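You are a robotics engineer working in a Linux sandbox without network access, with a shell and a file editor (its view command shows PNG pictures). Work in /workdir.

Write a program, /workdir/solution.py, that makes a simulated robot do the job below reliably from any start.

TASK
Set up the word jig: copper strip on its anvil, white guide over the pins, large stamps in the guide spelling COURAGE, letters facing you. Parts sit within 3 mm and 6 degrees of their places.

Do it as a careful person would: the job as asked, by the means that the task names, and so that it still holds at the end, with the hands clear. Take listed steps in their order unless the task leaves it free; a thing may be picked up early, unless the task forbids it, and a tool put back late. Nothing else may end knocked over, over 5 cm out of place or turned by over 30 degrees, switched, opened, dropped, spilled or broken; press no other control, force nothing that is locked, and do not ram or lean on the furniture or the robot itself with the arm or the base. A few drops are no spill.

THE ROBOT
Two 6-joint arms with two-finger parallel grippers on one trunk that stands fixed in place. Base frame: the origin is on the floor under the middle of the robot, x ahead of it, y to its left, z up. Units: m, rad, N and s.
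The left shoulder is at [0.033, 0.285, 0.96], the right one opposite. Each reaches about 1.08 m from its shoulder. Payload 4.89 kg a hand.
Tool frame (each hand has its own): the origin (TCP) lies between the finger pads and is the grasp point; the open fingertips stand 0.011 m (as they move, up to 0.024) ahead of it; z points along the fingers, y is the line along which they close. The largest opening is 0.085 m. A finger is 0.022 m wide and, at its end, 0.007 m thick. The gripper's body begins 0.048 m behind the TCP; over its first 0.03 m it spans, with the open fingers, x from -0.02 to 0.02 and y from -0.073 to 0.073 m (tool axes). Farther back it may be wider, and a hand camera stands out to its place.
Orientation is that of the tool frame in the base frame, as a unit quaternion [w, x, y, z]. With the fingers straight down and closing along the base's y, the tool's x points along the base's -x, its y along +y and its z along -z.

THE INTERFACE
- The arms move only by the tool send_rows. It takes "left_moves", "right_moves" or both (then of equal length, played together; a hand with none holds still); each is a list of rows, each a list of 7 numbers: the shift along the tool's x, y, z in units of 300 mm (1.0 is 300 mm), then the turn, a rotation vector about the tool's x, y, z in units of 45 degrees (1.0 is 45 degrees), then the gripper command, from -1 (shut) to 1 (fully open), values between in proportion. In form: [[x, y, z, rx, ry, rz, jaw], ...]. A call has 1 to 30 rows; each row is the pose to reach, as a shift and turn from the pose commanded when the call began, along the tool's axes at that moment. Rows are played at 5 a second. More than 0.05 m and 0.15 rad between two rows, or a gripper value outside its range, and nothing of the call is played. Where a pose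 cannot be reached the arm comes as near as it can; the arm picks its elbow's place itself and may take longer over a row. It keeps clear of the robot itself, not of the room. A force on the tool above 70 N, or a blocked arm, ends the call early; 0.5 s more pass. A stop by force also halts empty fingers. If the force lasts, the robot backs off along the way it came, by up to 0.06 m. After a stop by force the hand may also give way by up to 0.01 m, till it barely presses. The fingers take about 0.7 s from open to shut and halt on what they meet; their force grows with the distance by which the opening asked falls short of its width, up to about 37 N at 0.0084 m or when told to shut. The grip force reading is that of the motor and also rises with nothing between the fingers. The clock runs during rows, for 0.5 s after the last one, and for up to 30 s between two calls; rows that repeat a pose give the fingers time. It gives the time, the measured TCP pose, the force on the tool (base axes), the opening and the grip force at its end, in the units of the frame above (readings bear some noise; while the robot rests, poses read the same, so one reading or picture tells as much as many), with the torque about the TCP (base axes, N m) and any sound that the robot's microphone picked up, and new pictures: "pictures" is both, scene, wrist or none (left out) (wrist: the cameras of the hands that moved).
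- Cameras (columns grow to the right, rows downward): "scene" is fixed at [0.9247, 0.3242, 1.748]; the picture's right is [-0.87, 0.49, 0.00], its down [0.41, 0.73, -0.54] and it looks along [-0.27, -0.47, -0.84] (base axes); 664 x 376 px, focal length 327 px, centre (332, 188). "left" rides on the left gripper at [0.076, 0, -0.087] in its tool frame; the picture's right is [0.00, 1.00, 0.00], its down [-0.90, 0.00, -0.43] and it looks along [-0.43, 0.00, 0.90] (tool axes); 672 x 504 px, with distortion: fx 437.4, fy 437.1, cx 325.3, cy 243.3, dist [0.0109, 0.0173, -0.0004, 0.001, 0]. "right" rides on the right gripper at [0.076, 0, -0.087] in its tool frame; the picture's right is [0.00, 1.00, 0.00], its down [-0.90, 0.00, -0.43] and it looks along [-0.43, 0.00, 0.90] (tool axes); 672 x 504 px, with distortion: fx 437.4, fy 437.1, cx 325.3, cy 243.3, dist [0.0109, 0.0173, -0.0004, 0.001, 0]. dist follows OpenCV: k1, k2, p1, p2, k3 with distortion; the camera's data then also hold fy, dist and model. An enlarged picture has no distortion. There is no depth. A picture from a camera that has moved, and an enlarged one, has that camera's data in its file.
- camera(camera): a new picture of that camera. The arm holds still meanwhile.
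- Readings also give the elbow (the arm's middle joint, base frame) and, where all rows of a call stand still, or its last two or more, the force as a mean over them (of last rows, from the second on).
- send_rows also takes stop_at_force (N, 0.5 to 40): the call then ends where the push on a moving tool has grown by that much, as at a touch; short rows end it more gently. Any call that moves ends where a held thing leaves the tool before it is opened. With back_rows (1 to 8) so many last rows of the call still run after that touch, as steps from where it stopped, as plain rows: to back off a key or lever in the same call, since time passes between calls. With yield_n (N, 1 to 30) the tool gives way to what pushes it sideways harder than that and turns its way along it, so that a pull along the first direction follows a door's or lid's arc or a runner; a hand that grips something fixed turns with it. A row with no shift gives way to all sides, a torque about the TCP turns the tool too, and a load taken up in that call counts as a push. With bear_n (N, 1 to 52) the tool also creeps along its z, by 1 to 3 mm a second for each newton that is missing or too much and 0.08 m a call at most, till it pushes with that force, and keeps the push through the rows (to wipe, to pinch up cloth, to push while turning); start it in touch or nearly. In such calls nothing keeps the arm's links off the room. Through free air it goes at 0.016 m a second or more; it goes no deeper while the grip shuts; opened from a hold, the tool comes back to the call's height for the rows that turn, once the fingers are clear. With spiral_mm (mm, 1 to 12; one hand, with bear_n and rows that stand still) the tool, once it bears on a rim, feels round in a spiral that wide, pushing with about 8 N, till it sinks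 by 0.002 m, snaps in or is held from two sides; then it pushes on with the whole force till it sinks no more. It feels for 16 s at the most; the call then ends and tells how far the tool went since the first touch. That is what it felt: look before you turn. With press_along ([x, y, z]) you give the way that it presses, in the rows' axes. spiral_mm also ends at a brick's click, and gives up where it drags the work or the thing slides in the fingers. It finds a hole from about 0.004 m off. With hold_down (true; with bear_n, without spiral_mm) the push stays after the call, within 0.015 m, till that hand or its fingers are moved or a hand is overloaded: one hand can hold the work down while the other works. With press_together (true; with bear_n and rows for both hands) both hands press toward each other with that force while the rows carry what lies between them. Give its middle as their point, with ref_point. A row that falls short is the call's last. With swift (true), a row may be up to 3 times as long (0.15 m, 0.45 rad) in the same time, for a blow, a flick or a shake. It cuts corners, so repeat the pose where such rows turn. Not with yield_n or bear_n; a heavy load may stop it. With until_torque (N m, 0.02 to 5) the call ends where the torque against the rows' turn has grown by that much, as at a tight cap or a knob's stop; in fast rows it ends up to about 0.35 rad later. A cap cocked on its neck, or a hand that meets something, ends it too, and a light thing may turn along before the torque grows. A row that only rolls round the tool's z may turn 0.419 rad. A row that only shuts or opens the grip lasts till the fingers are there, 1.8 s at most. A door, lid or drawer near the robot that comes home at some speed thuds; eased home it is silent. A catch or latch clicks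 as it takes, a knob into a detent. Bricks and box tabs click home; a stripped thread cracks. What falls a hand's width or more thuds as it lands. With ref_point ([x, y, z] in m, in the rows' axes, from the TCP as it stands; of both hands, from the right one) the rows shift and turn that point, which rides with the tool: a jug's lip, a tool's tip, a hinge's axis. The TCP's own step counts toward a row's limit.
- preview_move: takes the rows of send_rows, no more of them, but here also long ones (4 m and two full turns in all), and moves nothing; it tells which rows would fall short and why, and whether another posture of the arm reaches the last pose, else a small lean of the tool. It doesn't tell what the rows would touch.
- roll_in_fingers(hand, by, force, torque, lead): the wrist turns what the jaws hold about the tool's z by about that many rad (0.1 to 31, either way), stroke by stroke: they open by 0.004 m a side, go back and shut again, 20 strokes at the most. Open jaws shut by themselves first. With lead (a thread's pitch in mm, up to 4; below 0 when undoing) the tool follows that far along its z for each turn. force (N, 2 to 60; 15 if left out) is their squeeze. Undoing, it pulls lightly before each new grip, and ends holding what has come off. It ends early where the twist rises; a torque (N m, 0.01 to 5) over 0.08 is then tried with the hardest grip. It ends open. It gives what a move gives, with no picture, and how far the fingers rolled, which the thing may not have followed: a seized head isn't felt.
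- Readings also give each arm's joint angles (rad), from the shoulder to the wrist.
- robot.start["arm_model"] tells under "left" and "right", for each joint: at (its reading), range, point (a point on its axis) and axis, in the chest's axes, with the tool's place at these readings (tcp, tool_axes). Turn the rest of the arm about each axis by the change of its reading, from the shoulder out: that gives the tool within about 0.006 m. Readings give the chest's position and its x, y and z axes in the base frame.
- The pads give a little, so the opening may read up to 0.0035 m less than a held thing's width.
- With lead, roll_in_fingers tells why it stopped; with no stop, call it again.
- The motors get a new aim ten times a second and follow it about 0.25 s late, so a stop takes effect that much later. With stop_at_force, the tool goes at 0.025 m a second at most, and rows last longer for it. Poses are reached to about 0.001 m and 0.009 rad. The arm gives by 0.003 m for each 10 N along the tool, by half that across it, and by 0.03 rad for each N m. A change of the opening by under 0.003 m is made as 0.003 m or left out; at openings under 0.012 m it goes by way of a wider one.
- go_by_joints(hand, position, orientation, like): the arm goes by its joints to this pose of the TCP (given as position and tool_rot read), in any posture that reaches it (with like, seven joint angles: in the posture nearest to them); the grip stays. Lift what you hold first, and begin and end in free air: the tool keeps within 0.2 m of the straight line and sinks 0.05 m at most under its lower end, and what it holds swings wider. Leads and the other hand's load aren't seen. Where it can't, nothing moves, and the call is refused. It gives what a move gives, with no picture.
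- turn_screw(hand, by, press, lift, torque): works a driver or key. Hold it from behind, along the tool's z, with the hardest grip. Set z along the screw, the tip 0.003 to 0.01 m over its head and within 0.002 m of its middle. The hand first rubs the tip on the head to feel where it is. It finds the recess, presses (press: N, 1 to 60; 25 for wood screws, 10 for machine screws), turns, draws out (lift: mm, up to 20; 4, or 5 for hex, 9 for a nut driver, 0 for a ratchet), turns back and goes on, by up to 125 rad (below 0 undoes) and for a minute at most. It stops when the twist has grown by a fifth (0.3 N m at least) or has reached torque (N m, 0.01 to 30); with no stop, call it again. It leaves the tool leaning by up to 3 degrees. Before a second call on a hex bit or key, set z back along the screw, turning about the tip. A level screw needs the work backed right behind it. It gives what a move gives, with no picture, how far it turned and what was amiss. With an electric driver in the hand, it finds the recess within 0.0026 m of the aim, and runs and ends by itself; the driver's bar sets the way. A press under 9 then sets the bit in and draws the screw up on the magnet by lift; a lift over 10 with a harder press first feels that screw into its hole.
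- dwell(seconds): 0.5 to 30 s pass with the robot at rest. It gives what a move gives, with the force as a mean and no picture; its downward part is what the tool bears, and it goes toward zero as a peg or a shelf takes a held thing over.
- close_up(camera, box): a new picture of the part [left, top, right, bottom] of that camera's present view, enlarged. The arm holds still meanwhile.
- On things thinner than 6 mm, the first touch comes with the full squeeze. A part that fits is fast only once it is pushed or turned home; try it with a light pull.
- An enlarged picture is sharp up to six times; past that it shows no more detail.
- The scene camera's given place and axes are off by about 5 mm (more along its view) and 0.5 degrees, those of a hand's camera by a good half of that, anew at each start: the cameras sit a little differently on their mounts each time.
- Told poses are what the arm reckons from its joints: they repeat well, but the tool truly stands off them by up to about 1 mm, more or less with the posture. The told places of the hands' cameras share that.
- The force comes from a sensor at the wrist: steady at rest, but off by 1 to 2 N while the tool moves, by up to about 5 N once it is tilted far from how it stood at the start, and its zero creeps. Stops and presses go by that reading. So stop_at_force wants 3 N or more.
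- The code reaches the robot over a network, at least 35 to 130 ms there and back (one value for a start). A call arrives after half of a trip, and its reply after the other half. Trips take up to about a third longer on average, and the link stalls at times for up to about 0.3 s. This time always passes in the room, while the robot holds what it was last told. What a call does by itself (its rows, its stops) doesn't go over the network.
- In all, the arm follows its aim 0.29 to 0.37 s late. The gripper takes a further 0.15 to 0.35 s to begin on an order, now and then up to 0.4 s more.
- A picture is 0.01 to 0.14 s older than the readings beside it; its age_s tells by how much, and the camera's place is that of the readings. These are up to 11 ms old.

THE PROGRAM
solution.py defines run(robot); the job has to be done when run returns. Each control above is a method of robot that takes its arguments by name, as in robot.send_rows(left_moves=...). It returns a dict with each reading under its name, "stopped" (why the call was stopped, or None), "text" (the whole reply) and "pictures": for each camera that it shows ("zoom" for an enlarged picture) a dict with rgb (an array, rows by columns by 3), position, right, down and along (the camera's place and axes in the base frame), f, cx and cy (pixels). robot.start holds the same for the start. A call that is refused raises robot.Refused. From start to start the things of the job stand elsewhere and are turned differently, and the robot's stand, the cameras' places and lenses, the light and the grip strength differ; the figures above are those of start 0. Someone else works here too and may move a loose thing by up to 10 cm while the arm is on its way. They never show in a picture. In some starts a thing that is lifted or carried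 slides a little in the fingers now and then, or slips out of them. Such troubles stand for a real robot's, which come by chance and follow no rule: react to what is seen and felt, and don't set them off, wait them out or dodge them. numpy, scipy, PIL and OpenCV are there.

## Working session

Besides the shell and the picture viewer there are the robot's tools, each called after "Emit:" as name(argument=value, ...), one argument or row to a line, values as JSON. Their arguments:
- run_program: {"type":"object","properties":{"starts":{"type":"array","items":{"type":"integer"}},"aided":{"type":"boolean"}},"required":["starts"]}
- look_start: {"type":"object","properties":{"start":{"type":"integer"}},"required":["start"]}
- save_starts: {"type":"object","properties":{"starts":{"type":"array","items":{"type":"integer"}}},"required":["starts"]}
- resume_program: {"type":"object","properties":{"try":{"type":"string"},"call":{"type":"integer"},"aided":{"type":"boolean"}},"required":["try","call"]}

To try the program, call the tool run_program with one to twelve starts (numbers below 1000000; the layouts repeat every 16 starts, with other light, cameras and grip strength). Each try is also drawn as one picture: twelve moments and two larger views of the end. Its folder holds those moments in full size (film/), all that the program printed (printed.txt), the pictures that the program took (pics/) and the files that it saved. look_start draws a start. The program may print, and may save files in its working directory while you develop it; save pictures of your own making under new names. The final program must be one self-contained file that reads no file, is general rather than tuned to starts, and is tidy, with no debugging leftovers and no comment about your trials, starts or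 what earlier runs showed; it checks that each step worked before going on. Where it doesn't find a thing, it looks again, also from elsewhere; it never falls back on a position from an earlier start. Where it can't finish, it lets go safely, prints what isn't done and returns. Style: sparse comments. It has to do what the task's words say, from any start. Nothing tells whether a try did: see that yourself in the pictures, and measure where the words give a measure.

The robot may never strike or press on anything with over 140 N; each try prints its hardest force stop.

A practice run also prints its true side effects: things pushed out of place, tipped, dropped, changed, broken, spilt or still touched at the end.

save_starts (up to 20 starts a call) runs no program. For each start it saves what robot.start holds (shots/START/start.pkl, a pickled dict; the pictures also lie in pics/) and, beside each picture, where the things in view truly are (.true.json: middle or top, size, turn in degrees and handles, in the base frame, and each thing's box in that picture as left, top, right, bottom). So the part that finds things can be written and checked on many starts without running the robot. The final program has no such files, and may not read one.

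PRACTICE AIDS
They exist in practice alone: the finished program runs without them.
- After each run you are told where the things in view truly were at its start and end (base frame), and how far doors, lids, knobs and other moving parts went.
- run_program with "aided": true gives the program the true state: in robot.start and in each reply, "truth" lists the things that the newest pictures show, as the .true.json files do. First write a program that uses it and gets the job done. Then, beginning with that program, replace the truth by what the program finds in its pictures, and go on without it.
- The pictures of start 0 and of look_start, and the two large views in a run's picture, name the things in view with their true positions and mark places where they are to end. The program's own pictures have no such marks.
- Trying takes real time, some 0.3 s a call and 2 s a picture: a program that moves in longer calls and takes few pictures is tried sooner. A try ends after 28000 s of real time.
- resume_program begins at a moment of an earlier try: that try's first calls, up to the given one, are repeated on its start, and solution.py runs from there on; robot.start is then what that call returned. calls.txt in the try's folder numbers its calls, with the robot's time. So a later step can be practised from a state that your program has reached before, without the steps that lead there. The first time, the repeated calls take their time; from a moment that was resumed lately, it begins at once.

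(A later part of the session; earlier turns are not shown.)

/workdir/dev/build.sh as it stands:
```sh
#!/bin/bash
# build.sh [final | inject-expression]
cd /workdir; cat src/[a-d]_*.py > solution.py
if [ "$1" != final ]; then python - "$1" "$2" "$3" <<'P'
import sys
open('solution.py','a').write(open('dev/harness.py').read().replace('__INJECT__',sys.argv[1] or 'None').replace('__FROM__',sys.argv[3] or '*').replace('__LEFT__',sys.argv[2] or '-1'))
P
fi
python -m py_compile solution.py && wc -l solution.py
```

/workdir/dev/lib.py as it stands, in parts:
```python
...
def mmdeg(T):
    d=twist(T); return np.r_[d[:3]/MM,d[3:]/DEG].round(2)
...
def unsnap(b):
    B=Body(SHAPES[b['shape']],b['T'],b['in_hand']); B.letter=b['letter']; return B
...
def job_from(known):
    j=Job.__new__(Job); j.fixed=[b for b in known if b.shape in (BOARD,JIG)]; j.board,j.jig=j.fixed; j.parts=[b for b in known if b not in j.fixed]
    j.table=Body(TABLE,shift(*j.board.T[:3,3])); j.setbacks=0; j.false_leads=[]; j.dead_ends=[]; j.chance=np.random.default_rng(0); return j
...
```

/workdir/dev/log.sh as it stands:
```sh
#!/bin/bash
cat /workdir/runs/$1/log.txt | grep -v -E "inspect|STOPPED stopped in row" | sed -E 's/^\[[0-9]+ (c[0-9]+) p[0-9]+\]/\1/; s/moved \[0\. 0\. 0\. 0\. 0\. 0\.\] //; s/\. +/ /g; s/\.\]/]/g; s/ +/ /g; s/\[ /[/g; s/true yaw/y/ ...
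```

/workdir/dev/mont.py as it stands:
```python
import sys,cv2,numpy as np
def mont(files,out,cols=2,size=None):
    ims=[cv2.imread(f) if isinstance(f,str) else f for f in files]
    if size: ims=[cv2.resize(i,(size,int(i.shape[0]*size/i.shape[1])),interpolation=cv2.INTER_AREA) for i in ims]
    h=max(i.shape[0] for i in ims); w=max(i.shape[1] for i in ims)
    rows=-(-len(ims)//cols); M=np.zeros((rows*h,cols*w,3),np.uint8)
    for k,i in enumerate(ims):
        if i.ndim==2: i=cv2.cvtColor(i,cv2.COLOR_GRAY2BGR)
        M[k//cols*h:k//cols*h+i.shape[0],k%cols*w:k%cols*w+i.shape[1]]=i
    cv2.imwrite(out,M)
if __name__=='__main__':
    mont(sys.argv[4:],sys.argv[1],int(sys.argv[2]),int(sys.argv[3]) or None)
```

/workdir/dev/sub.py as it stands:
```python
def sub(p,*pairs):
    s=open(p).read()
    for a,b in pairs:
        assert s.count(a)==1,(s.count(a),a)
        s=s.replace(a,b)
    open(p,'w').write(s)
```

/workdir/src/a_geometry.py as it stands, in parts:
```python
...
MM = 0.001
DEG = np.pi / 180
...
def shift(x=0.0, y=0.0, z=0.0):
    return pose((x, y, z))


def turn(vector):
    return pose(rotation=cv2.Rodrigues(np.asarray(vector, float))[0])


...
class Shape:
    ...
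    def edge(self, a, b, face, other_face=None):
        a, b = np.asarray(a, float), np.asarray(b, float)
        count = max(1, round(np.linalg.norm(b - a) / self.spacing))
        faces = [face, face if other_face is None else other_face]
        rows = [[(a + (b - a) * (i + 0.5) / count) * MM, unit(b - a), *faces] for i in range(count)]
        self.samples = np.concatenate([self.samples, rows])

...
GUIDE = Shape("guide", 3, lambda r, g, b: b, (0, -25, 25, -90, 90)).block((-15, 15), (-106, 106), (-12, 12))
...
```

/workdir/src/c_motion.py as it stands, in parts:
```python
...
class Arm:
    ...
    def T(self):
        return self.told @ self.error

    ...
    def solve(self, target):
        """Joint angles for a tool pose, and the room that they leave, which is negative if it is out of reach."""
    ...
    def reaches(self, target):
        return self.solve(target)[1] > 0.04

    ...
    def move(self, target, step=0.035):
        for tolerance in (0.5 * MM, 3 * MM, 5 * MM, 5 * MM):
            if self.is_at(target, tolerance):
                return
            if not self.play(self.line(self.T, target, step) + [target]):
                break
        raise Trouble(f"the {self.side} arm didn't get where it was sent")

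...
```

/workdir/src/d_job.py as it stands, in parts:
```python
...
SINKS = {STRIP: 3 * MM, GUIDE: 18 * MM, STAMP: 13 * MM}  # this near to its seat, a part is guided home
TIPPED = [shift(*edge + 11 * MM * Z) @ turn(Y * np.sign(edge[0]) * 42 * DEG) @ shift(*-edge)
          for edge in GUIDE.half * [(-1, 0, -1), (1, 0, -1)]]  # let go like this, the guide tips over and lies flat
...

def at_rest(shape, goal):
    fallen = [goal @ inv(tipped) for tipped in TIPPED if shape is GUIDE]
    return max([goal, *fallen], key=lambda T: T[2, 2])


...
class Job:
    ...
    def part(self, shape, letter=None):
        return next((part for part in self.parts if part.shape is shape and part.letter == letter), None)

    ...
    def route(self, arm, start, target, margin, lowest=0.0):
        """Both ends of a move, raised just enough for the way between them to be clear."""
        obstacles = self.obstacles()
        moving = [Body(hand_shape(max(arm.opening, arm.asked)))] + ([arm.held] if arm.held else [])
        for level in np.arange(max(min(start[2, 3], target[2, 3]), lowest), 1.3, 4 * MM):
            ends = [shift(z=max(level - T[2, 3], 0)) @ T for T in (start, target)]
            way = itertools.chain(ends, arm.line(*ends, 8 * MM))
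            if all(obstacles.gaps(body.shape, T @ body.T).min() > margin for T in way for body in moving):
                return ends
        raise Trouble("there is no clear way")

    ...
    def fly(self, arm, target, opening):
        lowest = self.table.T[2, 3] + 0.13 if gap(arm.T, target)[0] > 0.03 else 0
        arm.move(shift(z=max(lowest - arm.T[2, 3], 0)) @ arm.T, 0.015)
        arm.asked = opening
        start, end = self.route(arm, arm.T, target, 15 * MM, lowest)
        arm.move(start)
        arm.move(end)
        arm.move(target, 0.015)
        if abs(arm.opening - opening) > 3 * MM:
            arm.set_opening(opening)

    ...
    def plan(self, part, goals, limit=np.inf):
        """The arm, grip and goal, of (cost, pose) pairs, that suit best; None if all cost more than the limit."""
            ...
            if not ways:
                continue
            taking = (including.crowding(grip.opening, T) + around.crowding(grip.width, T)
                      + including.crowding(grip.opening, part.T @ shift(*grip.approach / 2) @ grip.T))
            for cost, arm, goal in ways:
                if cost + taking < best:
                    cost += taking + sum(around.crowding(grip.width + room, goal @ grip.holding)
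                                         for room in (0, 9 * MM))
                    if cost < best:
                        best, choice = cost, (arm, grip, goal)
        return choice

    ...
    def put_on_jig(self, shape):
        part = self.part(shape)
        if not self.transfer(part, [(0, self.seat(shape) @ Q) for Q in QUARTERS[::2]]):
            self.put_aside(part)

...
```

```bash
cd /workdir && cat src/c_motion.py && sed -n 298,360p src/d_job.py
```

```text
# ---------------------------------------------------------------- moving

WIDE_OPEN, EMPTY = 0.085, 0.005
DOWN = turn(Y * np.pi)
AXIS_TURNS = [pose(rotation=R) for R in Rotation.create_group("O").as_matrix()]
PAD = np.array([(x, 0, -z) for x in range(-10, 11, 2) for z in np.arange(0.5, 30)]) * MM

EYE = np.array([76, 0, -87]) * MM

# In the part's frame: the tool's pose before (T) and after (holding) the squeeze, and its way in (approach).
Grip = namedtuple("Grip", "cost T holding width opening approach touch")


def grips(part):
    """Ways to take a part as it lies, the soundest first."""
    sides = [i for i, N in enumerate(AXIS_TURNS) if (part.T @ N)[2, 2] > 0.3]
    return sorted((grip for i in sides for grip in grips_from(part.shape, i)), key=lambda grip: grip.cost)


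@functools.cache
def grips_from(shape, side):
    """Grips from above once the shape is turned by AXIS_TURNS[side], with the part's length in the camera's view."""
    N, found = AXIS_TURNS[side], []
    half = np.abs(N[:3, :3].T) @ shape.half
    width, height = round(2 * half[0], 4), round(2 * half[2], 4)
    if not EMPTY < width < WIDE_OPEN - 9 * MM:
        return found
    depths = [depth for depth in np.array([2, 4.5, 7, 9, 13, 18]) * MM
              if min(7 * MM, height) <= depth + 1e-6 and depth <= height + 5.5 * MM]
    leans = np.array([0, 10, -10, 20, -20, 30, -30, 38, -38, 45, -45, 55, -55]) * DEG
    offsets = (np.arange(-6, 7) if shape is STRIP else np.arange(-4, 5)) * (0.15 * half[1] + 1.5 * MM)
    rolls = (0, 15, -15) if width == height else (0,)  # a square bar rolls flat against the pads
    for lean, depth, offset in itertools.product(leans, depths, offsets):
        tip = shift(0, offset, half[2] - depth + 11 * MM * abs(np.sin(lean))) @ turn(-X * lean) @ QUARTERS[3] @ DOWN
        pad = apply(tip, PAD)[:, 1:]
        contact = pad[(np.abs(pad) < half[1:]).all(1)]
        holding = N @ tip @ shift(z=-fingertip(width))
        touch = depth == height  # a sheet on a bare top is caught only by the pads' corners, set down beside it
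        sound = len(contact) and abs(lean) > 25 * DEG if touch else len(contact) >= 15
        if not sound or abs(unit(apply(holding, EYE))[shape.half.argmax()]) > 0.92:
            continue
        cost = 50 / max(len(contact), 10) + 5 * MM / depth + (contact[:, 0].mean() / 0.025) ** 2
        for roll, (room, extra) in itertools.product(rolls, ((18 * MM, 0), (9 * MM, 0.6), (5 * MM, 3))):
            before = turn(N[:3, 1] * roll * DEG) @ shift(*N[:3, 2] * (1.5 * bool(roll) + 2.5 * touch) * MM)
            found.append(Grip(cost + extra + 2 * bool(roll), before @ holding, holding, width,
                              min(width + room, WIDE_OPEN), (before @ N)[:3, 2] * (depth + 12 * MM), touch))
    return found


def camera_pose(picture):
    axes = np.transpose([picture[name] for name in ("right", "down", "along")])
    return pose(picture["position"], Rotation.from_matrix(axes).as_matrix())


class Arm:
    def __init__(self, robot, side):
        self.robot, self.side, self.sign = robot, side, 1 if side == "left" else -1
        self.asked, self.error = WIDE_OPEN, np.eye(4)
        self.held, self.held_width, self.taken_at = None, 0, None
        self.parking = shift(0.45, 0.5 * self.sign, 1.1) @ DOWN
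        self.note(robot.start)
        self.told_mount = inv(self.told) @ camera_pose(robot.start["pictures"][side])
        self.mount = Frame(self.told_mount)

        model = robot.start["arm_model"][side]
        chest = pose(robot.start["chest position"], np.transpose(robot.start["chest axes"]))
        self.home, self.limits, points, axes = (np.delete(model[key], 2, 0) for key in ("at", "range", "point", "axis"))
        self.points, self.axes = apply(chest, points), unit(axes @ chest[:3, :3].T)
        self.home_tool = chest @ pose(model["tcp"], np.transpose(model["tool_axes"]))

    @property
    def T(self):
        return self.told @ self.error

    def note(self, reply):
        w, *xyz = reply[self.side + "_tool_rot"]
        self.told = pose(reply[self.side + "_position"], Rotation.from_quat([*xyz, w]).as_matrix())
        self.opening = round(reply[self.side + "_gripper_width"], 4)

    def forward(self, angles):
        T, points, axes = np.eye(4), [], []
        for point, axis, angle in zip(self.points, self.axes, angles - self.home):
            points.append(apply(T, point))
            axes.append(T[:3, :3] @ axis)
            T = T @ shift(*point) @ turn(axis * angle) @ shift(*-point)
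        T = T @ self.home_tool
        return T, np.c_[np.cross(axes, T[:3, 3] - points), axes].T

    def solve(self, target):
        """Joint angles for a tool pose, and the room that they leave, which is negative if it is out of reach."""
        angles = self.home.copy()
        for _ in range(40):
            T, J = self.forward(angles)
            miss = np.r_[target[:3, 3] - T[:3, 3], twist(target @ inv(T))[3:]]
            if np.abs(miss).max() < 1e-3:
                room = min(*(angles - self.limits[:, 0]), *(self.limits[:, 1] - angles), np.sin(angles[4]) - 0.15)
                return angles, room
            step = np.linalg.solve(J.T @ J + 1e-5 * np.eye(6), J.T @ miss)
            angles += step * min(1, 0.4 / np.abs(step).max())
            angles[2], angles[5] = max(angles[2], 0.05), (angles[5] + np.pi) % (2 * np.pi) - np.pi
        return angles, -1

    def reaches(self, target):
        return self.solve(target)[1] > 0.04

    def strain(self, T):
        """A cost for working at this pose and a little above it, infinite if the arm can't do so with ease."""
        tilt = np.arccos(np.clip(-T[2, 2], -1, 1))
        angles, room = self.solve(shift(z=0.05) @ T) if tilt < 62 * DEG else (None, 0)
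        if room < 0.25:
            return np.inf
        return 0.6 * tilt ** 2 + 2 * max(0.8 - angles[2], 0) + 0.03 * angles[5] ** 2 + max(-self.sign * T[1, 3], 0)

    def line(self, A, B, step, splits=2):
        """Poses from A to B; a big turn goes the way that the wrist's range allows."""
        turning = twist(inv(A) @ B)
        if splits and np.linalg.norm(turning[3:]) > 0.1:
            a, b = self.solve(A)[0], self.solve(B)[0]
            if abs(a[5] - b[5]) > 2:
                middle = pose((A[:3, 3] + B[:3, 3]) / 2, self.forward((a + b) / 2)[0][:3, :3])
                return self.line(A, middle, step, splits - 1) + self.line(middle, B, step, splits - 1)
        count = int(max(np.linalg.norm(turning[:3]) / step, np.linalg.norm(turning[3:]) / min(5 * step, 0.12))) + 1
        return [A @ untwist(turning * (i + 1) / count) for i in range(count)]

    def play(self, poses, **options):
        """Plays the poses for as long as the arm keeps up; False if something stopped it."""
        for first in range(0, len(poses), 20):
            steps = [twist(inv(self.T) @ T) for T in poses[first:first + 20]]
            rows = [[*map(float, step / np.repeat([0.3, np.pi / 4], 3)), 2 * self.asked / WIDE_OPEN - 1]
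                    for step in steps]
            reply = self.robot.send_rows(**{self.side + "_moves": rows}, **options)
            self.note(reply)
            if self.held and self.opening < self.held_width - 4.5 * MM:
                lost, self.held = self.held, None
                raise Trouble(f"the {lost.shape.name} slipped out of the fingers")
            if reply["stopped"] or not self.is_at(poses[first + len(rows) - 1], 8 * MM):
                return not reply["stopped"]
        return True

    def is_at(self, target, distance=0.5 * MM):
        away, angle = gap(self.T, target)
        return away < distance and angle < 10 * distance

    def move(self, target, step=0.035):
        for tolerance in (0.5 * MM, 3 * MM, 5 * MM, 5 * MM):
            if self.is_at(target, tolerance):
                return
            if not self.play(self.line(self.T, target, step) + [target]):
                break
        raise Trouble(f"the {self.side} arm didn't get where it was sent")

    def feel(self, target, force):
        """Goes slowly toward the target; False if something pushed back before it got there."""
        return self.is_at(target) or self.play(self.line(self.T, target, 4 * MM) + [target], stop_at_force=force)

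    def set_opening(self, opening):
        self.asked = opening
        self.play([self.T] * 4)

    def squeeze(self, bearing_down):
        options = {"bear_n": 7} if bearing_down else {}
        if options:
            self.play([self.T] * 3, **options)
        self.asked = 0
        self.play([self.T] * 4, **options)

    def view(self, box=(0, 0, 672, 504)):
        picture = self.robot.close_up(camera=self.side, box=[float(edge) for edge in box])["pictures"]["zoom"]
        hand = Body(hand_shape(self.opening), in_hand=True)
        return View(picture, camera_pose(picture) @ inv(self.told_mount), self.mount, hand)

    def calibrate(self, views):
        """Finds the camera's true place on the hand from where it shows the fingers."""
        results = []
        for corner in CORNERS:
            self.mount.T = self.told_mount @ shift(*corner * 5 * MM)
            fit(views, [], {self.mount: looseness(6, 0.3)}, spread=3 * MM, priors={self.mount: self.told_mount})
            results.append((sum(support([view], view.hand) for view in views), self.mount.T))
        self.mount.T = max(results, key=lambda result: result[0])[1]

    def candidates(self, shape, views, middle, span):
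        others, floor = self.known(), self.table.T[2, 3] - BOARD.half[2]
        views = self.for_finding(shape, views, others)
        offers = search_tilted(views, shape, floor, middle, span, others, self.odds)
        for height in PERCHES[shape]:
            top = floor + height * MM + 2 * shape.half.min()
            offers += search_flat(views, shape, shape.lying, top, middle, span, 2 * MM, others, self.odds)
        ranked = []
        for score, T in offers:
            part = Body(shape, T)
            score = np.clip(score, 0, 0.6) ** 0.5 * locate(views, part, others, looseness(5, 10))
            score *= 0.6 ** sum(gap(part.T, lead)[0] < 0.015 for lead in self.false_leads)
            if self.obstacles().overlap(shape, part.T) < 5 * MM:
                ranked.append((score * (1 if has_its_colour(views, part, others) else 0.3), part))
        distinct = []
        for score, part in sorted(ranked, key=lambda offer: -offer[0]):
            if all(gap(part.T, other.T)[0] > 0.02 for _, other in distinct):
                distinct.append((score, part))
        return distinct

    def examine(self, part):
        """Looks closely where a part seems to be, and keeps it if it is there."""
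        others, lead = self.known(), part.T
        self.parts.append(part)
        views = self.look_closely(self.arm_for(part.T[:3, 3]), part)
        locate(views, part, others, looseness(3, 8))
        score = support(self.for_finding(part.shape, views, others), part, others)
        if part.shape is STAMP and not read_stamp(views, part, others):
            first = part.T
            best_fit(views, part, [first @ turn(X * np.pi)], looseness(2, 3), others)
            if not read_stamp(views, part, others):
                part.T = first
        alike = part.letter or score > 0.55 and has_its_colour(views, part, others)
        if not alike or self.obstacles(part).overlap(part.shape, part.T) > 3 * MM:
            self.parts.remove(part)
            self.false_leads.append(lead)
        return part in self.parts

    def take_stock(self, views, middle, span):
        """Brings what is known about the parts in this area up to date."""
        for shape in (GUIDE, STRIP):
            if self.lacks(shape) or not self.confirm(views, self.part(shape)):
                self.find(shape, views, middle, span)
        for stamp in self.fallen_stamps():
            self.confirm(views, stamp)
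        for seats in self.rows():
            if any((np.abs(seat[:2, 3] - middle) < span).all() for seat in seats):
                self.inspect(seats)
        while self.lacks(STAMP) and self.find(STAMP, views, middle, span):
            pass

    def look_round(self, point):
        """Looks about this point and, while a part is missing, over the whole bench."""
        point = np.array([*point[:2], self.board.T[2, 3]])
        views = self.look_over(self.arm_for(point), point, (-80, 0, 80, 160))
        self.follow_bench(views)
        self.take_stock(views, point[:2], (0.13, 0.13))
        for ahead, yaws in ((0.0, (-60, 20, 100, 170)), (0.06, (-110, -20, 60, 140))):
            if any(map(self.lacks, (STRIP, GUIDE, STAMP))):
                views = [view for arm in self.arms for view in
                         self.look_over(arm, apply(self.board.T, np.array([ahead, 0.16 * arm.sign, 0])), yaws)]
                self.take_stock(views, self.board.T[:2, 3], (0.22, 0.36))
```

```bash
cd /workdir && ls dev | tr '\n' ' '; cat dev/t41.py; sed -n 120,224p src/a_geometry.py
```

```text
ba.py base.py brief.sh build.sh collect.py cut.sh exp_head.py harness.py lib.py log.sh meas1.py mont.py reach.py rec.sh show.py sub.py t1.py t10.py t11.py t12.py t13.py t14.py t15.py t16.py t17.py t18.py t19.py t2.py t20.py t21.py t22.py t23.py t24.py t25.py t26.py t27.py t28.py t29.py t3.py t30.py t31.py t32.py t33.py t34.py t35.py t36.py t37.py t38.py t39.py t4.py t40.py t41.py t5.py t6.py t7.py t8.py t9.py tri.py v7.py # guide on its side: plans
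exec(open('/workdir/dev/lib.py').read())
class R: start=pickle.load(open('/workdir/shots/8/start.pkl','rb'))
def mk(J):
    j=Job(R); j.board.T=shift(J[0]+0.04,J[1],0.8045); j.jig.T=shift(*J,0.817); j.table.T=j.board.T.copy(); j.fixed=[j.board,j.jig]
    j.parts=[Body(STRIP,j.seat(STRIP))]+[Body(STAMP,s) for s in j.rack_seats()]; return j
def go(j,g,tag):
    out=[]
    def tr(part,goals,limit=np.inf):
        t=time.time(); r=j.plan(part,goals,limit)
        if r:
            arm,gr,goal=r; T=part.T@gr.T; G=goal@gr.holding
            out.append(f"{arm.side} c{gr.cost:.1f} o{gr.opening/MM:.0f} d{np.linalg.norm(gr.approach)/MM-12:.0f} z{T[:3,2]}>{G[:3,2]} crowd{j.obstacles(part).crowding(gr.width+0.009,G):.1f} rest{mmdeg(inv(j.board.T)@at_rest(GUIDE,goal))[:3]} {time.time()-t:.0f}s"); part.T=at_rest(GUIDE,goal)
        else: out.append('none')
        return bool(r)
    j.transfer=tr
    try: j.put_on_jig(GUIDE)
    except Trouble as e: out.append(str(e))
    print(tag,*out,flush=True)
d=pickle.load(open('/workdir/runs/035_start107/dumps.pkl','rb'))[-1]
j=job_from([unsnap(b) for b in d['known']]); j.arms=[Arm(R,s) for s in ('right','left')]; go(j,j.part(GUIDE),'107')
for J in ((0.645,0),(0.695,0.05),(0.745,-0.05),(0.795,0.1),(0.795,-0.05)):
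    for x,z in ((0.045,0.824),(0.07,0.824),(0.1,0.824),(0.112,0.824),(-0.072,0.815),(0.018,0.84)):
        j=mk(J); g=Body(GUIDE,shift(J[0]+x,J[1],z)@turn(Y*np.pi/2)); j.parts.append(g); go(j,g,f"{J} {x}")
    def box(self, x, y, z):
        ends = np.array([x, y, z]) * MM
        self.boxes = np.concatenate([self.boxes, [[ends.mean(1), np.ptp(ends, axis=1) / 2]]])
        return self

    def block(self, x, y, z):
        self.loft(*[rectangle(np.mean(x), np.mean(y), h, np.ptp(x) / 2, np.ptp(y) / 2) for h in z])
        return self.box(x, y, z)


GUIDE_HOLES = [54 - 18 * i for i in range(7)]
PIN_HOLES = np.array([(0, -94, 0), (0, 94, 0)]) * MM
RACK_HOLES = (-48, -16, 16, 48)
RACK_SEATS = [shift(45 * MM, (rack + hole) * MM, 42 * MM) for rack in (-208, 208) for hole in RACK_HOLES]
STRIP_RESTS = shift(-45 * MM, -208 * MM, 17.5 * MM)
STRIP_SEAT, GUIDE_SEAT = shift(z=21 * MM), shift(z=40 * MM)
STAMP_SEATS = [shift(0, y * MM, 19.5 * MM) for y in GUIDE_HOLES]

TABLE = Shape("table", 0).box((-400, 900), (-900, 900), (-100, -4.5))
BOARD = Shape("board", 4, lambda r, g, b: b / r).block((-95, 95), (-290, 290), (-4.5, 4.5))
JIG = Shape("jig", 3, lambda r, g, b: r + g).block((-29.5, 29.5), (-108, 108), (-8, 8))
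STRIP = Shape("strip", 2, lambda r, g, b: (r / g) ** 2, (0, -35, 35)).box((-6.35, 6.35), (-76, 76), (-1, 1))
GUIDE = Shape("guide", 3, lambda r, g, b: b, (0, -25, 25, -90, 90)).block((-15, 15), (-106, 106), (-12, 12))
STAMP = Shape("stamp", 1.5, None, (0, -30, 30), turn(X * np.pi / 2)).box((-5, 5), (-5, 5), (-37.5, 37.5))
MIDDLES = {GUIDE: Shape("guide between its pin holes", 0).box((-15, 15), (-85, 85), (-12, 12)),
           STAMP: Shape("stamp less the ends, which may be in a hole", 0).box((-5, 5), (-5, 5), (-26, 26))}


def add_details():
    JIG.block((-5.25, 5.25), (-76, 76), (8, 20))
    STAMP.loft(*[rectangle(0, 0, z, half, half) for z, half in ((-37.5, 2.8), (-30.5, 4.85), (37.4, 4.85))])
    end = np.array([(np.copysign(2.35, np.cos(a)) + 4 * np.cos(a), 72 + 4 * np.sin(a), 1)
                    for a in np.linspace(0, np.pi, 14)])
    STRIP.outline(np.concatenate([end, end * (-1, -1, 1)]))
    for y in GUIDE_HOLES:
        GUIDE.outline(rectangle(0, y, 12, 6, 6))
    for side in (-1, 1):
        rack, rest, pin = 208 * side, 54.7 * side - 208, 94 * side
        BOARD.block((31, 59), (rack - 66, rack + 66), (4.5, 27))
        for hole in RACK_HOLES:
            BOARD.outline(rectangle(45, rack + hole, 27, 6, 6))
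        BOARD.block((-60, -30), (rest - 4, rest + 4), (4.5, 16.5))
        JIG.box((-10.5, 10.5), (79 * side, 82 * side), (8, 26))
        for wall in ((-10.5, -8), (8, 10.5)):
            JIG.box(wall, (61.5 * side, 82 * side), (8, 26))
        JIG.box((-8, 8), (pin - 8, pin + 8), (8, 28)).box((-4, 4), (pin - 4, pin + 4), (28, 59))
        GUIDE.outline(circle(0, pin, 12, 5))


add_details()


def fingertip(opening):
    """How far the fingertips stand ahead of the TCP."""
    return np.sqrt(0.0575 ** 2 - (opening / 2 - 0.0055) ** 2) - 0.033


@functools.cache
def hand_shape(opening):
    inner, tip = opening / 2 / MM, fingertip(opening) / MM
    heel = tip - 37.5
    hand = Shape("hand", 1.5).box((-40, 40), (-45, 45), (-250, -78))
    hand.box((40, 105), (-25, 25), (-130, -72)).box((-60, -40), (-18, 18), (-122, -82))
    hand.box((-20, 20), (-60 - 0.35 * inner, 60 + 0.35 * inner), (-92, -50))
    for side in (-1, 1):
        face, rubber, back = side * inner, side * (inner + 1.7), side * (inner + 7)
        for y in (face, rubber, back):
            hand.edge((11, y, heel), (11, y, tip - 3), X)
        hand.edge((11, face, heel), (11, back, heel), X)
        hand.edge((10.2, face, tip - 0.8), (10.2, back, tip - 0.8), X)
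        hand.edge((-8, face, tip), (8, face, tip), -side * Y)
        hand.edge((-11, face, heel), (-11, face, tip - 3), -side * Y)
        hand.edge((-11, face, heel), (11, face, heel), -side * Y)
        hand.box((-10.8, 10.8), (face, back), (heel, tip - 0.5))
        hand.box((-8, 8), (back, side * (inner + 14)), (heel, tip - 7))
        hand.box((-20, 20), (side * (inner + 3), side * (inner + 34)), (-60, heel - 4))
        hand.box((-14, 14), (side * (inner + 20), side * (50 + 0.55 * inner)), (-55, -41))
        hand.box((-14, 14), (side * (inner + 20), side * (43 + 0.7 * inner)), (-55, heel - 17))
    return hand


class Obstacles:
    def __init__(self, bodies):
        self.centres = np.concatenate([apply(body.T, body.shape.boxes[:, 0]) for body in bodies])
        self.halves = np.concatenate([body.shape.boxes[:, 1] for body in bodies])
        self.axes = np.array([body.T[:3, :3].T for body in bodies for _ in body.shape.boxes])

    def gaps(self, shape, T):
        """The gap between each box of the shape and each obstacle, by separating axes."""
        own = np.broadcast_to(T[:3, :3].T, self.axes.shape)
        crossed = unit(np.cross(own[:, :, None], self.axes[:, None]).reshape(-1, 9, 3) + 1e-9)
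        tests = np.concatenate([own, self.axes, crossed], 1)
        theirs = np.abs(tests @ self.axes.transpose(0, 2, 1)) @ self.halves[..., None]
        ours = np.abs(tests @ T[:3, :3]) @ shape.boxes[:, 1].T
        apart = np.abs(tests @ (apply(T, shape.boxes[:, 0]).T - self.centres[..., None]))
        return (apart - theirs - ours).max(1)

    def overlap(self, shape, T):
        """How deep a part in this pose would lie in other things."""
        return -self.gaps(MIDDLES.get(shape, shape), T).min()

    def crowding(self, opening, T):
        """A cost for a hand that is close to things, infinite if it meets them."""
        gaps = self.gaps(hand_shape(opening), T)
        return np.inf if gaps.min() < 0.2 * MM else 0.6 * np.square(np.maximum(1 - gaps / (5 * MM), 0)).sum()
```

```bash
cd /workdir && nproc && cat > dev/t42.py <<'E'
import sys
src=open('/workdir/dev/t41.py').read()
h,a=float(sys.argv[1]),float(sys.argv[2])
src=src.replace("class R:", f"TIPPED[:]=[shift(*edge + {h} * MM * Z) @ turn(Y * np.sign(edge[0]) * {a} * DEG) @ shift(*-edge) for edge in GUIDE.half * [(-1, 0, -1), (1, 0, -1)]]\nclass R:")
src=src.replace("((0.645,0),(0.695,0.05),(0.745,-0.05),(0.795,0.1),(0.795,-0.05))","((0.645,0),(0.745,-0.05),(0.795,0.1))")
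exec(src)
E
for p in "3 42" "3 36" "6 42"; do (timeout 500 python dev/t42.py $p > "tmp/t42_${p// /_}.txt" 2>&1 &) ; done; sleep 150; tail -n 30 tmp/t42_*.txt | cut -c1-200
```

```text
2
==> tmp/t42_3_36.txt <==
107 none none there is no way to take the guide
(0.645, 0) 0.045 none none there is no way to take the guide
(0.645, 0) 0.07 none none there is no way to take the guide
(0.645, 0) 0.1 none none there is no way to take the guide
(0.645, 0) 0.112 none none there is no way to take the guide
(0.645, 0) -0.072 none none there is no way to take the guide
(0.645, 0) 0.018 none none there is no way to take the guide
(0.745, -0.05) 0.045 none none there is no way to take the guide
(0.745, -0.05) 0.07 none none there is no way to take the guide
(0.745, -0.05) 0.1 none none there is no way to take the guide
(0.745, -0.05) 0.112 none none there is no way to take the guide
(0.745, -0.05) -0.072 none none there is no way to take the guide
(0.745, -0.05) 0.018 none none there is no way to take the guide
(0.795, 0.1) 0.045 none none there is no way to take the guide
(0.795, 0.1) 0.07 none none there is no way to take the guide
(0.795, 0.1) 0.1 none none there is no way to take the guide
(0.795, 0.1) 0.112 none none there is no way to take the guide
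(0.795, 0.1) -0.072 none none there is no way to take the guide
(0.795, 0.1) 0.018 none none there is no way to take the guide

==> tmp/t42_3_42.txt <==
107 none right c1.8 o42 d9 z[-0.06  0.42 -0.9 ]>[ 0.64  0.5  -0.58] crowd1.1 rest[65.   0.  16.5] 4s
(0.645, 0) 0.045 none right c1.1 o42 d9 z[ 0.  0. -1.]>[ 0.74  0.   -0.67] crowd0.2 rest[65.   0.  16.5] 2s
(0.645, 0) 0.07 none right c0.7 o42 d13 z[ 0.  0. -1.]>[ 0.74  0.   -0.67] crowd0.2 rest[65.   0.  16.5] 2s
(0.645, 0) 0.1 none right c0.7 o42 d13 z[ 0.  0. -1.]>[ 0.74  0.   -0.67] crowd0.2 rest[65.   0.  16.5] 2s
(0.645, 0) 0.112 none right c0.7 o42 d13 z[ 0.  0. -1.]>[ 0.74  0.   -0.67] crowd0.2 rest[65.   0.  16.5] 2s
(0.645, 0) -0.072 none right c0.7 o42 d13 z[ 0.  0. -1.]>[ 0.74  0.   -0.67] crowd0.2 rest[65.   0.  16.5] 2s
(0.645, 0) 0.018 none right c0.7 o42 d13 z[ 0.  0. -1.]>[ 0.74  0.   -0.67] crowd0.2 rest[65.   0.  16.5] 2s
(0.745, -0.05) 0.045 none right c1.1 o42 d9 z[ 0.  0. -1.]>[ 0.74  0.   -0.67] crowd0.2 rest[65.   0.  16.5] 3s
(0.745, -0.05) 0.07 none right c0.7 o42 d13 z[ 0.  0. -1.]>[ 0.74  0.   -0.67] crowd0.2 rest[65.   0.  16.5] 3s
(0.745, -0.05) 0.1 none right c0.8 o42 d13 z[ 0.    0.17 -0.98]>[ 0.73  0.17 -0.66] crowd0.2 rest[65.   0.  16.5] 3s
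(0.745, -0.05) 0.112 none right c0.8 o42 d13 z[ 0.    0.17 -0.98]>[ 0.73  0.17 -0.66] crowd0.2 rest[65.   0.  16.5] 3s
(0.745, -0.05) -0.072 none right c0.7 o42 d13 z[ 0.  0. -1.]>[ 0.74  0.   -0.67] crowd0.2 rest[65.   0.  16.5] 4s
(0.745, -0.05) 0.018 none right c0.7 o42 d13 z[ 0.  0. -1.]>[ 0.74  0.   -0.67] crowd0.2 rest[65.   0.  16.5] 3s
(0.795, 0.1) 0.045 none left c1.1 o42 d9 z[ 0. -0. -1.]>[ 0.74 -0.   -0.67] crowd0.2 rest[65.   0.  16.5] 2s
(0.795, 0.1) 0.07 none left c0.8 o42 d13 z[ 0.   -0.17 -0.98]>[ 0.73 -0.17 -0.66] crowd0.2 rest[65.   0.  16.5] 2s
(0.795, 0.1) 0.1 none left c0.8 o42 d13 z[ 0.   -0.17 -0.98]>[ 0.73 -0.17 -0.66] crowd0.2 rest[65.   0.  16.5] 2s
(0.795, 0.1) 0.112 none left c0.8 o42 d13 z[ 0.   -0.17 -0.98]>[ 0.73 -0.17 -0.66] crowd0.2 rest[65.   0.  16.5] 2s
(0.795, 0.1) -0.072 none left c0.7 o42 d13 z[ 0. -0. -1.]>[ 0.74 -0.   -0.67] crowd0.2 rest[65.   0.  16.5] 2s
(0.795, 0.1) 0.018 none left c0.7 o42 d13 z[ 0. -0. -1.]>[ 0.74 -0.   -0.67] crowd0.2 rest[65.   0.  16.5] 1s

==> tmp/t42_6_42.txt <==
107 none right c1.8 o42 d9 z[-0.06  0.42 -0.9 ]>[ 0.64  0.5  -0.58] crowd0.2 rest[65.   0.  16.5] 4s
(0.645, 0) 0.045 none right c1.1 o42 d9 z[ 0.  0. -1.]>[ 0.74  0.   -0.67] crowd0.0 rest[65.   0.  16.5] 3s
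(0.645, 0) 0.07 none right c0.5 o42 d18 z[ 0.  0. -1.]>[ 0.74  0.   -0.67] crowd0.0 rest[65.   0.  16.5] 2s
(0.645, 0) 0.1 none right c0.5 o42 d18 z[ 0.  0. -1.]>[ 0.74  0.   -0.67] crowd0.0 rest[65.   0.  16.5] 2s
(0.645, 0) 0.112 none right c0.5 o42 d18 z[ 0.  0. -1.]>[ 0.74  0.   -0.67] crowd0.0 rest[65.   0.  16.5] 2s
(0.645, 0) -0.072 none right c0.5 o42 d18 z[ 0.  0. -1.]>[ 0.74  0.   -0.67] crowd0.0 rest[65.   0.  16.5] 2s
(0.645, 0) 0.018 none right c0.7 o42 d13 z[ 0.  0. -1.]>[ 0.74  0.   -0.67] crowd0.0 rest[65.   0.  16.5] 2s
(0.745, -0.05) 0.045 none right c1.1 o42 d9 z[ 0.  0. -1.]>[ 0.74  0.   -0.67] crowd0.0 rest[65.   0.  16.5] 4s
(0.745, -0.05) 0.07 none right c0.5 o42 d18 z[ 0.  0. -1.]>[ 0.74  0.   -0.67] crowd0.0 rest[65.   0.  16.5] 2s
(0.745, -0.05) 0.1 none right c0.6 o42 d18 z[ 0.    0.17 -0.98]>[ 0.73  0.17 -0.66] crowd0.0 rest[65.   0.  16.5] 3s
(0.745, -0.05) 0.112 none right c0.6 o42 d18 z[ 0.    0.17 -0.98]>[ 0.73  0.17 -0.66] crowd0.0 rest[65.   0.  16.5] 3s
(0.745, -0.05) -0.072 none right c0.5 o42 d18 z[ 0.  0. -1.]>[ 0.74  0.   -0.67] crowd0.0 rest[65.   0.  16.5] 3s
(0.745, -0.05) 0.018 none right c0.7 o42 d13 z[ 0.  0. -1.]>[ 0.74  0.   -0.67] crowd0.0 rest[65.   0.  16.5] 3s
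(0.795, 0.1) 0.045 none left c1.1 o42 d9 z[ 0. -0. -1.]>[ 0.74 -0.   -0.67] crowd0.0 rest[65.   0.  16.5] 2s
(0.795, 0.1) 0.07 none left c0.6 o42 d18 z[ 0.   -0.17 -0.98]>[ 0.73 -0.17 -0.66] crowd0.0 rest[65.   0.  16.5] 2s
(0.795, 0.1) 0.1 none left c0.6 o42 d18 z[ 0.   -0.17 -0.98]>[ 0.73 -0.17 -0.66] crowd0.0 rest[65.   0.  16.5] 2s
(0.795, 0.1) 0.112 none left c0.6 o42 d18 z[ 0.   -0.17 -0.98]>[ 0.73 -0.17 -0.66] crowd0.0 rest[65.   0.  16.5] 2s
(0.795, 0.1) -0.072 none left c0.5 o42 d18 z[ 0. -0. -1.]>[ 0.74 -0.   -0.67] crowd0.0 rest[65.   0.  16.5] 2s
(0.795, 0.1) 0.018 none left c0.7 o42 d13 z[ 0. -0. -1.]>[ 0.74 -0.   -0.67] crowd0.0 rest[65.   0.  16.5] 2s
```

```bash
cd /workdir && python - <<'E'
exec(open('dev/sub.py').read())
sub('src/d_job.py',("*edge + 11 * MM * Z","*edge + 3 * MM * Z"))
E
dev/build.sh None 7 none
```

```text
1660 solution.py
```

Emit:
resume_program(
  try="034_start107",
  call=133,
  aided=true,
)

```text
start 107: the program ran to its end; ended at 550 s after 121 calls; force stops 0; side effects: none; picture: runs/037_start107/film.png
truly, at the start (base frame, m): copper strip middle [0.79, -0.108, 0.822], turned -90.0 degrees; stamp guide middle [0.895, 0.1, 0.821], turned -90.0 degrees; large letter stamp middle [0.88, 0.324, 0.846], turned -90.0 degrees; large letter stamp middle [0.88, -0.092, 0.846], turned -90.0 degrees; large letter stamp middle [0.88, -0.156, 0.846], turned -90.0 degrees; large letter stamp middle [0.88, -0.124, 0.846], turned -90.0 degrees; large letter stamp middle [0.88, 0.356, 0.846], turned -90.0 degrees; large letter stamp middle [0.88, 0.26, 0.846], turned -90.0 degrees; large letter stamp middle [0.88, 0.292, 0.846], turned -90.0 degrees
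truly, at the end (base frame, m): copper strip middle [0.795, 0.1, 0.838], turned -90.0 degrees; stamp guide middle [0.824, 0.1, 0.846], turned 61.0 degrees; large letter stamp middle [0.88, 0.324, 0.846], turned -90.0 degrees; large letter stamp middle [0.88, -0.092, 0.846], turned -90.0 degrees; large letter stamp middle [0.88, -0.156, 0.846], turned -90.0 degrees; large letter stamp middle [0.88, -0.124, 0.846], turned -90.0 degrees; large letter stamp middle [0.88, 0.356, 0.846], turned -90.0 degrees; large letter stamp middle [0.88, 0.26, 0.846], turned -90.0 degrees; large letter stamp middle [0.88, 0.292, 0.846], turned -90.0 degrees
truly, parts that move: silverware drawer slides from 0 (shut) to 330 (open) mm: 0 at the start, 0 to 0 on the way, 0 at the end; tool drawer slides from 0 (shut) to 330 (open) mm: 0 at the start, 0 to 0 on the way, 0 at the end; silver blank length turns from 0 (shut) to 75 (open) degrees: 0 at the start, 0 to 0 on the way, 0 at the end
Setback: the right arm didn't get where it was sent.
Setback: the right arm didn't get where it was sent.
Setback: the right arm didn't get where it was sent.
Not in place: the guide, C, O, U, R, A, G, E.
```

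```bash
cd /workdir && dev/log.sh 037_start107 | cut -c1-240 | head -70
```

```text
c21 bench [795 101 840] r[0 -0 -0] err[0.3 0.7 -1.6] y -90.0 tilt 0 support 0.66 0.41 [array([0.2, 2.9, -0.7, -0.1, -0.2, 0.3]), array([-0.9, 0.1, 0.1, 0.3, 0.3, -0.2])]
c21 candidates guide 0.54@2 0.26@26 0.15@65 0.14@120
c29 examine guide True fit0.92 from [825 101 844] to [825 101 844] r[126 -23 88] err[0.8 1 -1.6] y 61.0 tilt 72 axis [-47 -86 18]
c29 candidates strip 0.70@44 0.59@3 0.36@229 0.26@229
c37 examine strip False fit0.86 from [772 133 821] to [770 111 818] r[1 33 1] err[-24.6 10.9 -20.1] y -90.0 tilt 0 axis [-0 100 2]
c45 examine strip True fit0.90 from [795 102 836] to [795 102 836] r[0 1 0] err[0.5 1.7 -2.4] y -90.0 tilt 0 axis [-0 100 1]
c64 plan guide none 2.0s
c64 plan guide right cost 2.9 open 42 depth 9 z [-6 43 -90] cam [-58 -75 -31] tip [11.5 -34.8 -0 ] goal [912 101 829] 2.3s
c68 TEXT ['right hand out of reach, approached as far as the arm can: row 2 (row 2: joint 3 at its end (1 is at the shoulder); short by 0.015 m and 0.017 rad)']
c68 lag right 23 rows [15.9 1.2] [845 108 935]
c69 TEXT ['right hand out of reach, approached as far as the arm can: row 1 (row 1: joint 3 at its end (1 is at the shoulder); short by 0.015 m and 0.017 rad)']
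c69 lag right 2 rows [14.8 1.2] [845 109 935]
c70 TEXT ['right hand out of reach, approached as far as the arm can: row 1 (row 1: joint 3 at its end (1 is at the shoulder); short by 0.014 m and 0.017 rad)']
c70 lag right 2 rows [14.1 1.2] [845 110 934]
c71 TEXT ['right hand out of reach, approached as far as the arm can: row 1 (row 1: joint 3 at its end (1 is at the shoulder); short by 0.013 m and 0.017 rad)']
c71 lag right 2 rows [12.9 1 ] [846 111 934]
[446 c71] >>> Setback: the right arm didn't get where it was sent.
c86 bench s0.75 [0 0] s0.75 [0 0]
c86 confirm guide True n1006 s0.86>0.86 [825 101 844] r[126 -23 88] err[0.8 1 -1.6] y 61.0 tilt 72
c86 confirm strip True n443 s0.81>0.81 [795 102 836] r[0 1 0] err[0.5 1.7 -2.4] y -90.0 tilt 0
c86 plan guide none 2.0s
c86 plan guide right cost 2.9 open 42 depth 9 z [-6 43 -90] cam [-58 -75 -31] tip [11.5 -34.8 -0 ] goal [912 101 829] 2.4s
c91 TEXT ['right hand out of reach, approached as far as the arm can: row 2 (row 2: joint 3 at its end (1 is at the shoulder); short by 0.015 m and 0.017 rad)']
c91 lag right 23 rows [16 1.1] [845 108 935]
c92 TEXT ['right hand out of reach, approached as far as the arm can: row 1 (row 1: joint 3 at its end (1 is at the shoulder); short by 0.015 m and 0.017 rad)']
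c92 lag right 2 rows [14.1 1.1] [846 110 934]
c93 TEXT ['right hand out of reach, approached as far as the arm can: row 1 (row 1: joint 3 at its end (1 is at the shoulder); short by 0.013 m and 0.017 rad)']
c93 lag right 2 rows [14.3 1.1] [846 110 934]
c94 TEXT ['right hand out of reach, approached as far as the arm can: row 1 (row 1: joint 3 at its end (1 is at the shoulder); short by 0.013 m and 0.017 rad)']
c94 lag right 2 rows [12.8 1.2] [845 111 933]
[494 c94] >>> Setback: the right arm didn't get where it was sent.
c109 bench s0.75 [0 0] s0.77 [0 0]
c109 confirm guide True n989 s0.82>0.85 moved [0.2 -0 -0.3 -0.1 0.1 -0.1] [825 101 845] r[125 -23 88] err[0.7 1.1 -1.4] y 61.0 tilt 72
c109 confirm strip True n442 s0.82>0.86 moved [-0.2 0.3 -0.2 -0.3 0.8 -0.2] [795 102 835] r[0 2 -0] err[0.3 1.9 -2.6] y -90.0 tilt 0
c109 plan guide none 2.1s
c109 plan guide right cost 2.9 open 42 depth 9 z [-6 42 -90] cam [-58 -75 -31] tip [11.5 -34.8 0 ] goal [912 101 829] 2.5s
c114 TEXT ['right hand out of reach, approached as far as the arm can: row 2 (row 2: joint 3 at its end (1 is at the shoulder); short by 0.017 m and 0.017 rad)']
c114 lag right 23 rows [17.4 1.4] [844 107 935]
c115 TEXT ['right hand out of reach, approached as far as the arm can: row 1 (row 1: joint 3 at its end (1 is at the shoulder); short by 0.016 m and 0.017 rad)']
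c115 lag right 2 rows [16.1 1 ] [844 109 935]
c116 TEXT ['right hand out of reach, approached as far as the arm can: row 1 (row 1: joint 3 at its end (1 is at the shoulder); short by 0.015 m and 0.017 rad)']
c116 lag right 2 rows [15.1 1 ] [844 110 934]
c117 TEXT ['right hand out of reach, approached as far as the arm can: row 1 (row 1: joint 3 at its end (1 is at the shoulder); short by 0.014 m and 0.017 rad)']
c117 lag right 2 rows [13.7 1.2] [845 111 934]
[541 c117] >>> Setback: the right arm didn't get where it was sent.
[550 c121] >>> Not in place: the guide, C, O, U, R, A, G, E.
c121 end 231s real, cpu 57
```

```bash
cd /workdir && sed -n 120,185p dev/harness.py | cut -c1-220; cat > dev/t43.py <<'E'
exec(open('/workdir/dev/lib.py').read())
class R: start=pickle.load(open('/workdir/shots/8/start.pkl','rb'))
a=Arm(R,'right'); print(np.round(a.limits,2).tolist())
d=pickle.load(open('/workdir/runs/037_start107/dumps.pkl','rb'))[-1]
j=job_from([unsnap(b) for b in d['known']]); j.arms=[Arm(R,s) for s in ('right','left')]
g=j.part(GUIDE)
def tr(part,goals,limit=np.inf):
    r=j.plan(part,goals,limit)
    if r:
        arm,gr,goal=r; T=part.T@shift(*gr.approach)@gr.T; print(arm.side,mmdeg(T))
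        for z in (-0.02,0,0.02,0.03,0.05,0.07): an,room=arm.solve(shift(z=z)@T); print(z,np.round(an,2).tolist(),round(room,2))
    return bool(r)
j.transfer=tr
j.put_on_jig(GUIDE)
E
python dev/t43.py
```

```text
                    poses = [shift(*T[:3, 3]) @ R @ shift(*-T[:3, 3]) @ T for T in poses]; old(arm, poses[i:i + 1] * 2)
                arm.asked = arm.opening + 0.006; old(arm, poses[i:i + 1] + [poses[min(i + 1, len(poses) - 1)]] * 3); arm.asked = 0; old(arm, [arm.T] * 4); arm.held = held
                return old(arm, [arm.T])
    return old(arm, poses, **k)
@_wrap(Job, 'empty_hands')
def _(old, j):
    import sys
    if not isinstance(sys.exc_info()[1], Trouble): log(traceback.format_exc()[-900:]); print(traceback.format_exc()[-900:])
    old(j)
    _S['hard'] = (0 if j.setbacks == 1 else _S.get('hard', 0)) + ('slipped' not in _S.get('said', ''))
    if _S['hard'] > 2: j.setbacks = 99
@_wrap(Job, 'candidates')
def _(old, j, shape, *a):
    r = old(j, shape, *a); tr = [o['centre'] for t in _S.get('recent', []) for o in t if o['name'] in _NAMES[shape.name]] or [[9, 9, 9]]
    log('candidates', shape.name, *[f"{s:.2f}@{np.linalg.norm(np.array(tr) - p.T[:3, 3], axis=1).min() / MM:.0f}" for s, p in r[:4]]); return r
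@_wrap(Arm, 'play')
def _(old, arm, poses, **k):
    r = old(arm, poses, **k)
    if r and not k and not arm.is_at(poses[-1], 7 * MM): log('  lag', arm.side, len(poses), 'rows', np.round(np.array(gap(arm.T, poses[-1])) / (MM, DEG), 1), (arm.T[:3, 3] / MM).round())
    return r
class _Enough(BaseException): pass
@_wrap(Job, 'step')
def _(old, j):
    if len(j.undone()) <= __LEFT__: raise _Enough
    old(j)
@_wrap(Job, 'follow_bench')
def _(old, j, views):
    b = [(x.T, support(views, x, j.known(x))) for x in j.fixed]; old(j, views)
    log(' bench', *[f"s{s:.2f} {np.round(np.array(gap(T, x.T)) / (MM, DEG), 1)}" for x, (T, s) in zip(j.fixed, b)])
@_wrap(Job, 'work')
def _(old, j):
    t = j.robot.start['time']
    if t > 0 and '__FROM__' != 'none':
        import glob, re
        for f in sorted(glob.glob('/workdir/runs/__FROM__/calls.txt')):
            L = [l.split() for l in open(f)]; N = [int(l[0]) for l in L if abs(float(l[1]) - t) < 0.06]
            if N: break
        d = f[:-9]; known = [x for x in pickle.load(open(d + 'dumps.pkl', 'rb')) if x['calls'] > N[0]][0]['known']
        shapes = {s.name: s for s in (BOARD, JIG, STRIP, GUIDE, STAMP)}; B = []
        for b in known:
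            B.append(Body(shapes[b['shape']], b['T'])); B[-1].letter = b['letter']
        j.board, j.jig = j.fixed = B[:2]; j.parts = B[2:]; j.table.T = shift(*j.board.T[:3, 3]); _S['job'] = j
        line = [l for l in open(d + 'log.txt') if 'support' in l][0]
        for arm, m in zip(j.arms, re.findall(r'array\(\[(.*?)\]\)', line)):
            arm.mount.T = arm.told_mount @ untwist(np.array(eval(m)) * np.repeat([MM, DEG], 3))
        arm = min(j.arms, key=lambda a: a.T[2, 3]); j.site = arm.T[:3, 3]; j.setbacks = 1
        log('resumed', d, N[0]); j.look_round(j.site)
    old(j)
_run = run
def run(robot):
    _S['truth'] = robot.start.get('truth', []); _S['seed'] = int(robot.start['pictures']['left']['rgb'].astype(np.int64).sum() % 100000) if robot.start['time'] == 0 else 1; t = _time.time()
    import builtins
    globals()['print'] = lambda *a, **k: (builtins.print(*a, **k), k or _S.update(said=str(a)) or builtins.print(f"[{_S['time']:.0f} c{_S['calls']}] >>>", *a, file=_LOG, flush=True))
    R = _Robot(robot)
    if robot.start['time'] > 0:
        base = pickle.load(open('/workdir/shots/0/start.pkl', 'rb'))
        R.start = {**base, **robot.start, 'pictures': {s: R.camera(camera=s)['pictures'][s] for s in ('left', 'right')}}
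    try: _run(R)
    except _Enough: print('enough')
    except Exception: print(traceback.format_exc()[-900:])
    finally:
        log('end', f"{_time.time()-t:.0f}s real, cpu {_time.process_time():.0f}"); pickle.dump(_S['dumps'], open('dumps.pkl', 'wb'))
[[-2.97, 2.97], [-1.66, 1.95], [0.03, 2.86], [-1.15, 4.76], [-2.97, 2.97], [-3.05, 3.05]]
right [853.8  121.17 890.6  -77.69 148.86  35.66]
-0.02 [0.35, 1.42, 0.05, 1.52, 1.14, -0.59] -1
0 [0.35, 1.26, 0.26, 1.62, 1.14, -0.59] -1
0.02 [0.35, 1.25, 0.24, 1.58, 1.14, -0.59] -1
0.03 [0.35, 1.4, 0.05, 1.43, 1.14, -0.59] -1
0.05 [0.35, 1.53, 0.05, 1.23, 1.14, -0.59] -1
0.07 [0.35, 1.46, 0.05, 1.24, 1.14, -0.59] -1
```

```bash
cd /workdir && python - <<'E'
exec(open('dev/sub.py').read())
sub('src/d_job.py',
("""def at_rest(shape, goal):""","""def raised(T, height):
    return shift(z=max(height - T[2, 3], 0)) @ T


def at_rest(shape, goal):"""),
("ends = [shift(z=max(level - T[2, 3], 0)) @ T for T in (start, target)]","ends = [raised(T, level) for T in (start, target)]"),
("arm.move(shift(z=max(lowest - arm.T[2, 3], 0)) @ arm.T, 0.015)","arm.move(raised(arm.T, lowest), 0.015)"),
("start, end = self.route(arm, arm.T, target, 15 * MM, lowest)","start, end = self.route(arm, arm.T, target, 15 * MM, lowest * arm.reaches(raised(target, lowest)))"),
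("""                    if cost < best:
                        best, choice""","""                    if cost < best and all(arm.reaches(shift(z=0.05) @ end) for end in (T, goal @ grip.holding)):
                        best, choice"""))
E
python dev/t43.py; dev/build.sh None 7 none
```

```text
[[-2.97, 2.97], [-1.66, 1.95], [0.03, 2.86], [-1.15, 4.76], [-2.97, 2.97], [-3.05, 3.05]]
right [845.57 106.16 893.75 -77.69 148.86  35.66]
-0.02 [0.34, 1.26, 0.34, 1.68, 1.14, -0.6] 0.3
0 [0.34, 1.25, 0.29, 1.63, 1.14, -0.6] 0.25
0.02 [0.34, 1.26, 0.23, 1.58, 1.14, -0.6] 0.19
0.03 [0.34, 1.29, 0.15, 1.53, 1.14, -0.6] 0.11
0.05 [0.34, 1.33, 0.05, 1.42, 1.14, -0.6] -1
0.07 [0.34, 1.19, 0.23, 1.5, 1.14, -0.6] -1
1664 solution.py
```

Emit:
resume_program(
  try="034_start107",
  call=133,
  aided=true,
)

```text
start 107: the program ran to its end; ended at 616 s after 160 calls; force stops 0; side effects: none; picture: runs/038_start107/film.png
truly, at the start (base frame, m): copper strip middle [0.79, -0.108, 0.822], turned -90.0 degrees; stamp guide middle [0.895, 0.1, 0.821], turned -90.0 degrees; large letter stamp middle [0.88, 0.324, 0.846], turned -90.0 degrees; large letter stamp middle [0.88, -0.092, 0.846], turned -90.0 degrees; large letter stamp middle [0.88, -0.156, 0.846], turned -90.0 degrees; large letter stamp middle [0.88, -0.124, 0.846], turned -90.0 degrees; large letter stamp middle [0.88, 0.356, 0.846], turned -90.0 degrees; large letter stamp middle [0.88, 0.26, 0.846], turned -90.0 degrees; large letter stamp middle [0.88, 0.292, 0.846], turned -90.0 degrees
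truly, at the end (base frame, m): copper strip middle [0.795, 0.1, 0.838], turned -90.0 degrees; stamp guide middle [0.824, 0.1, 0.846], turned 61.0 degrees; large letter stamp middle [0.88, 0.324, 0.846], turned -90.0 degrees; large letter stamp middle [0.88, -0.092, 0.846], turned -90.0 degrees; large letter stamp middle [0.88, -0.156, 0.846], turned -90.0 degrees; large letter stamp middle [0.88, -0.124, 0.846], turned -90.0 degrees; large letter stamp middle [0.88, 0.356, 0.846], turned -90.0 degrees; large letter stamp middle [0.88, 0.26, 0.846], turned -90.0 degrees; large letter stamp middle [0.88, 0.292, 0.846], turned -90.0 degrees
truly, parts that move: silverware drawer slides from 0 (shut) to 330 (open) mm: 0 at the start, 0 to 0 on the way, 0 at the end; silver blank length turns from 0 (shut) to 75 (open) degrees: 0 at the start, 0 to 0 on the way, 0 at the end
Setback: the jig can't be found.
Setback: the jig can't be found.
Setback: the jig can't be found.
Not in place: the strip, the guide, C, O, U, R, A, G, E.
```

```bash
cd /workdir && dev/log.sh 038_start107 | cut -c1-240 | head -70
```

```text
[395 c52] >>> Setback: the jig can't be found.
[500 c104] >>> Setback: the jig can't be found.
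[606 c156] >>> Setback: the jig can't be found.
[616 c160] >>> Not in place: the strip, the guide, C, O, U, R, A, G, E.
c160 end 266s real, cpu 45
```

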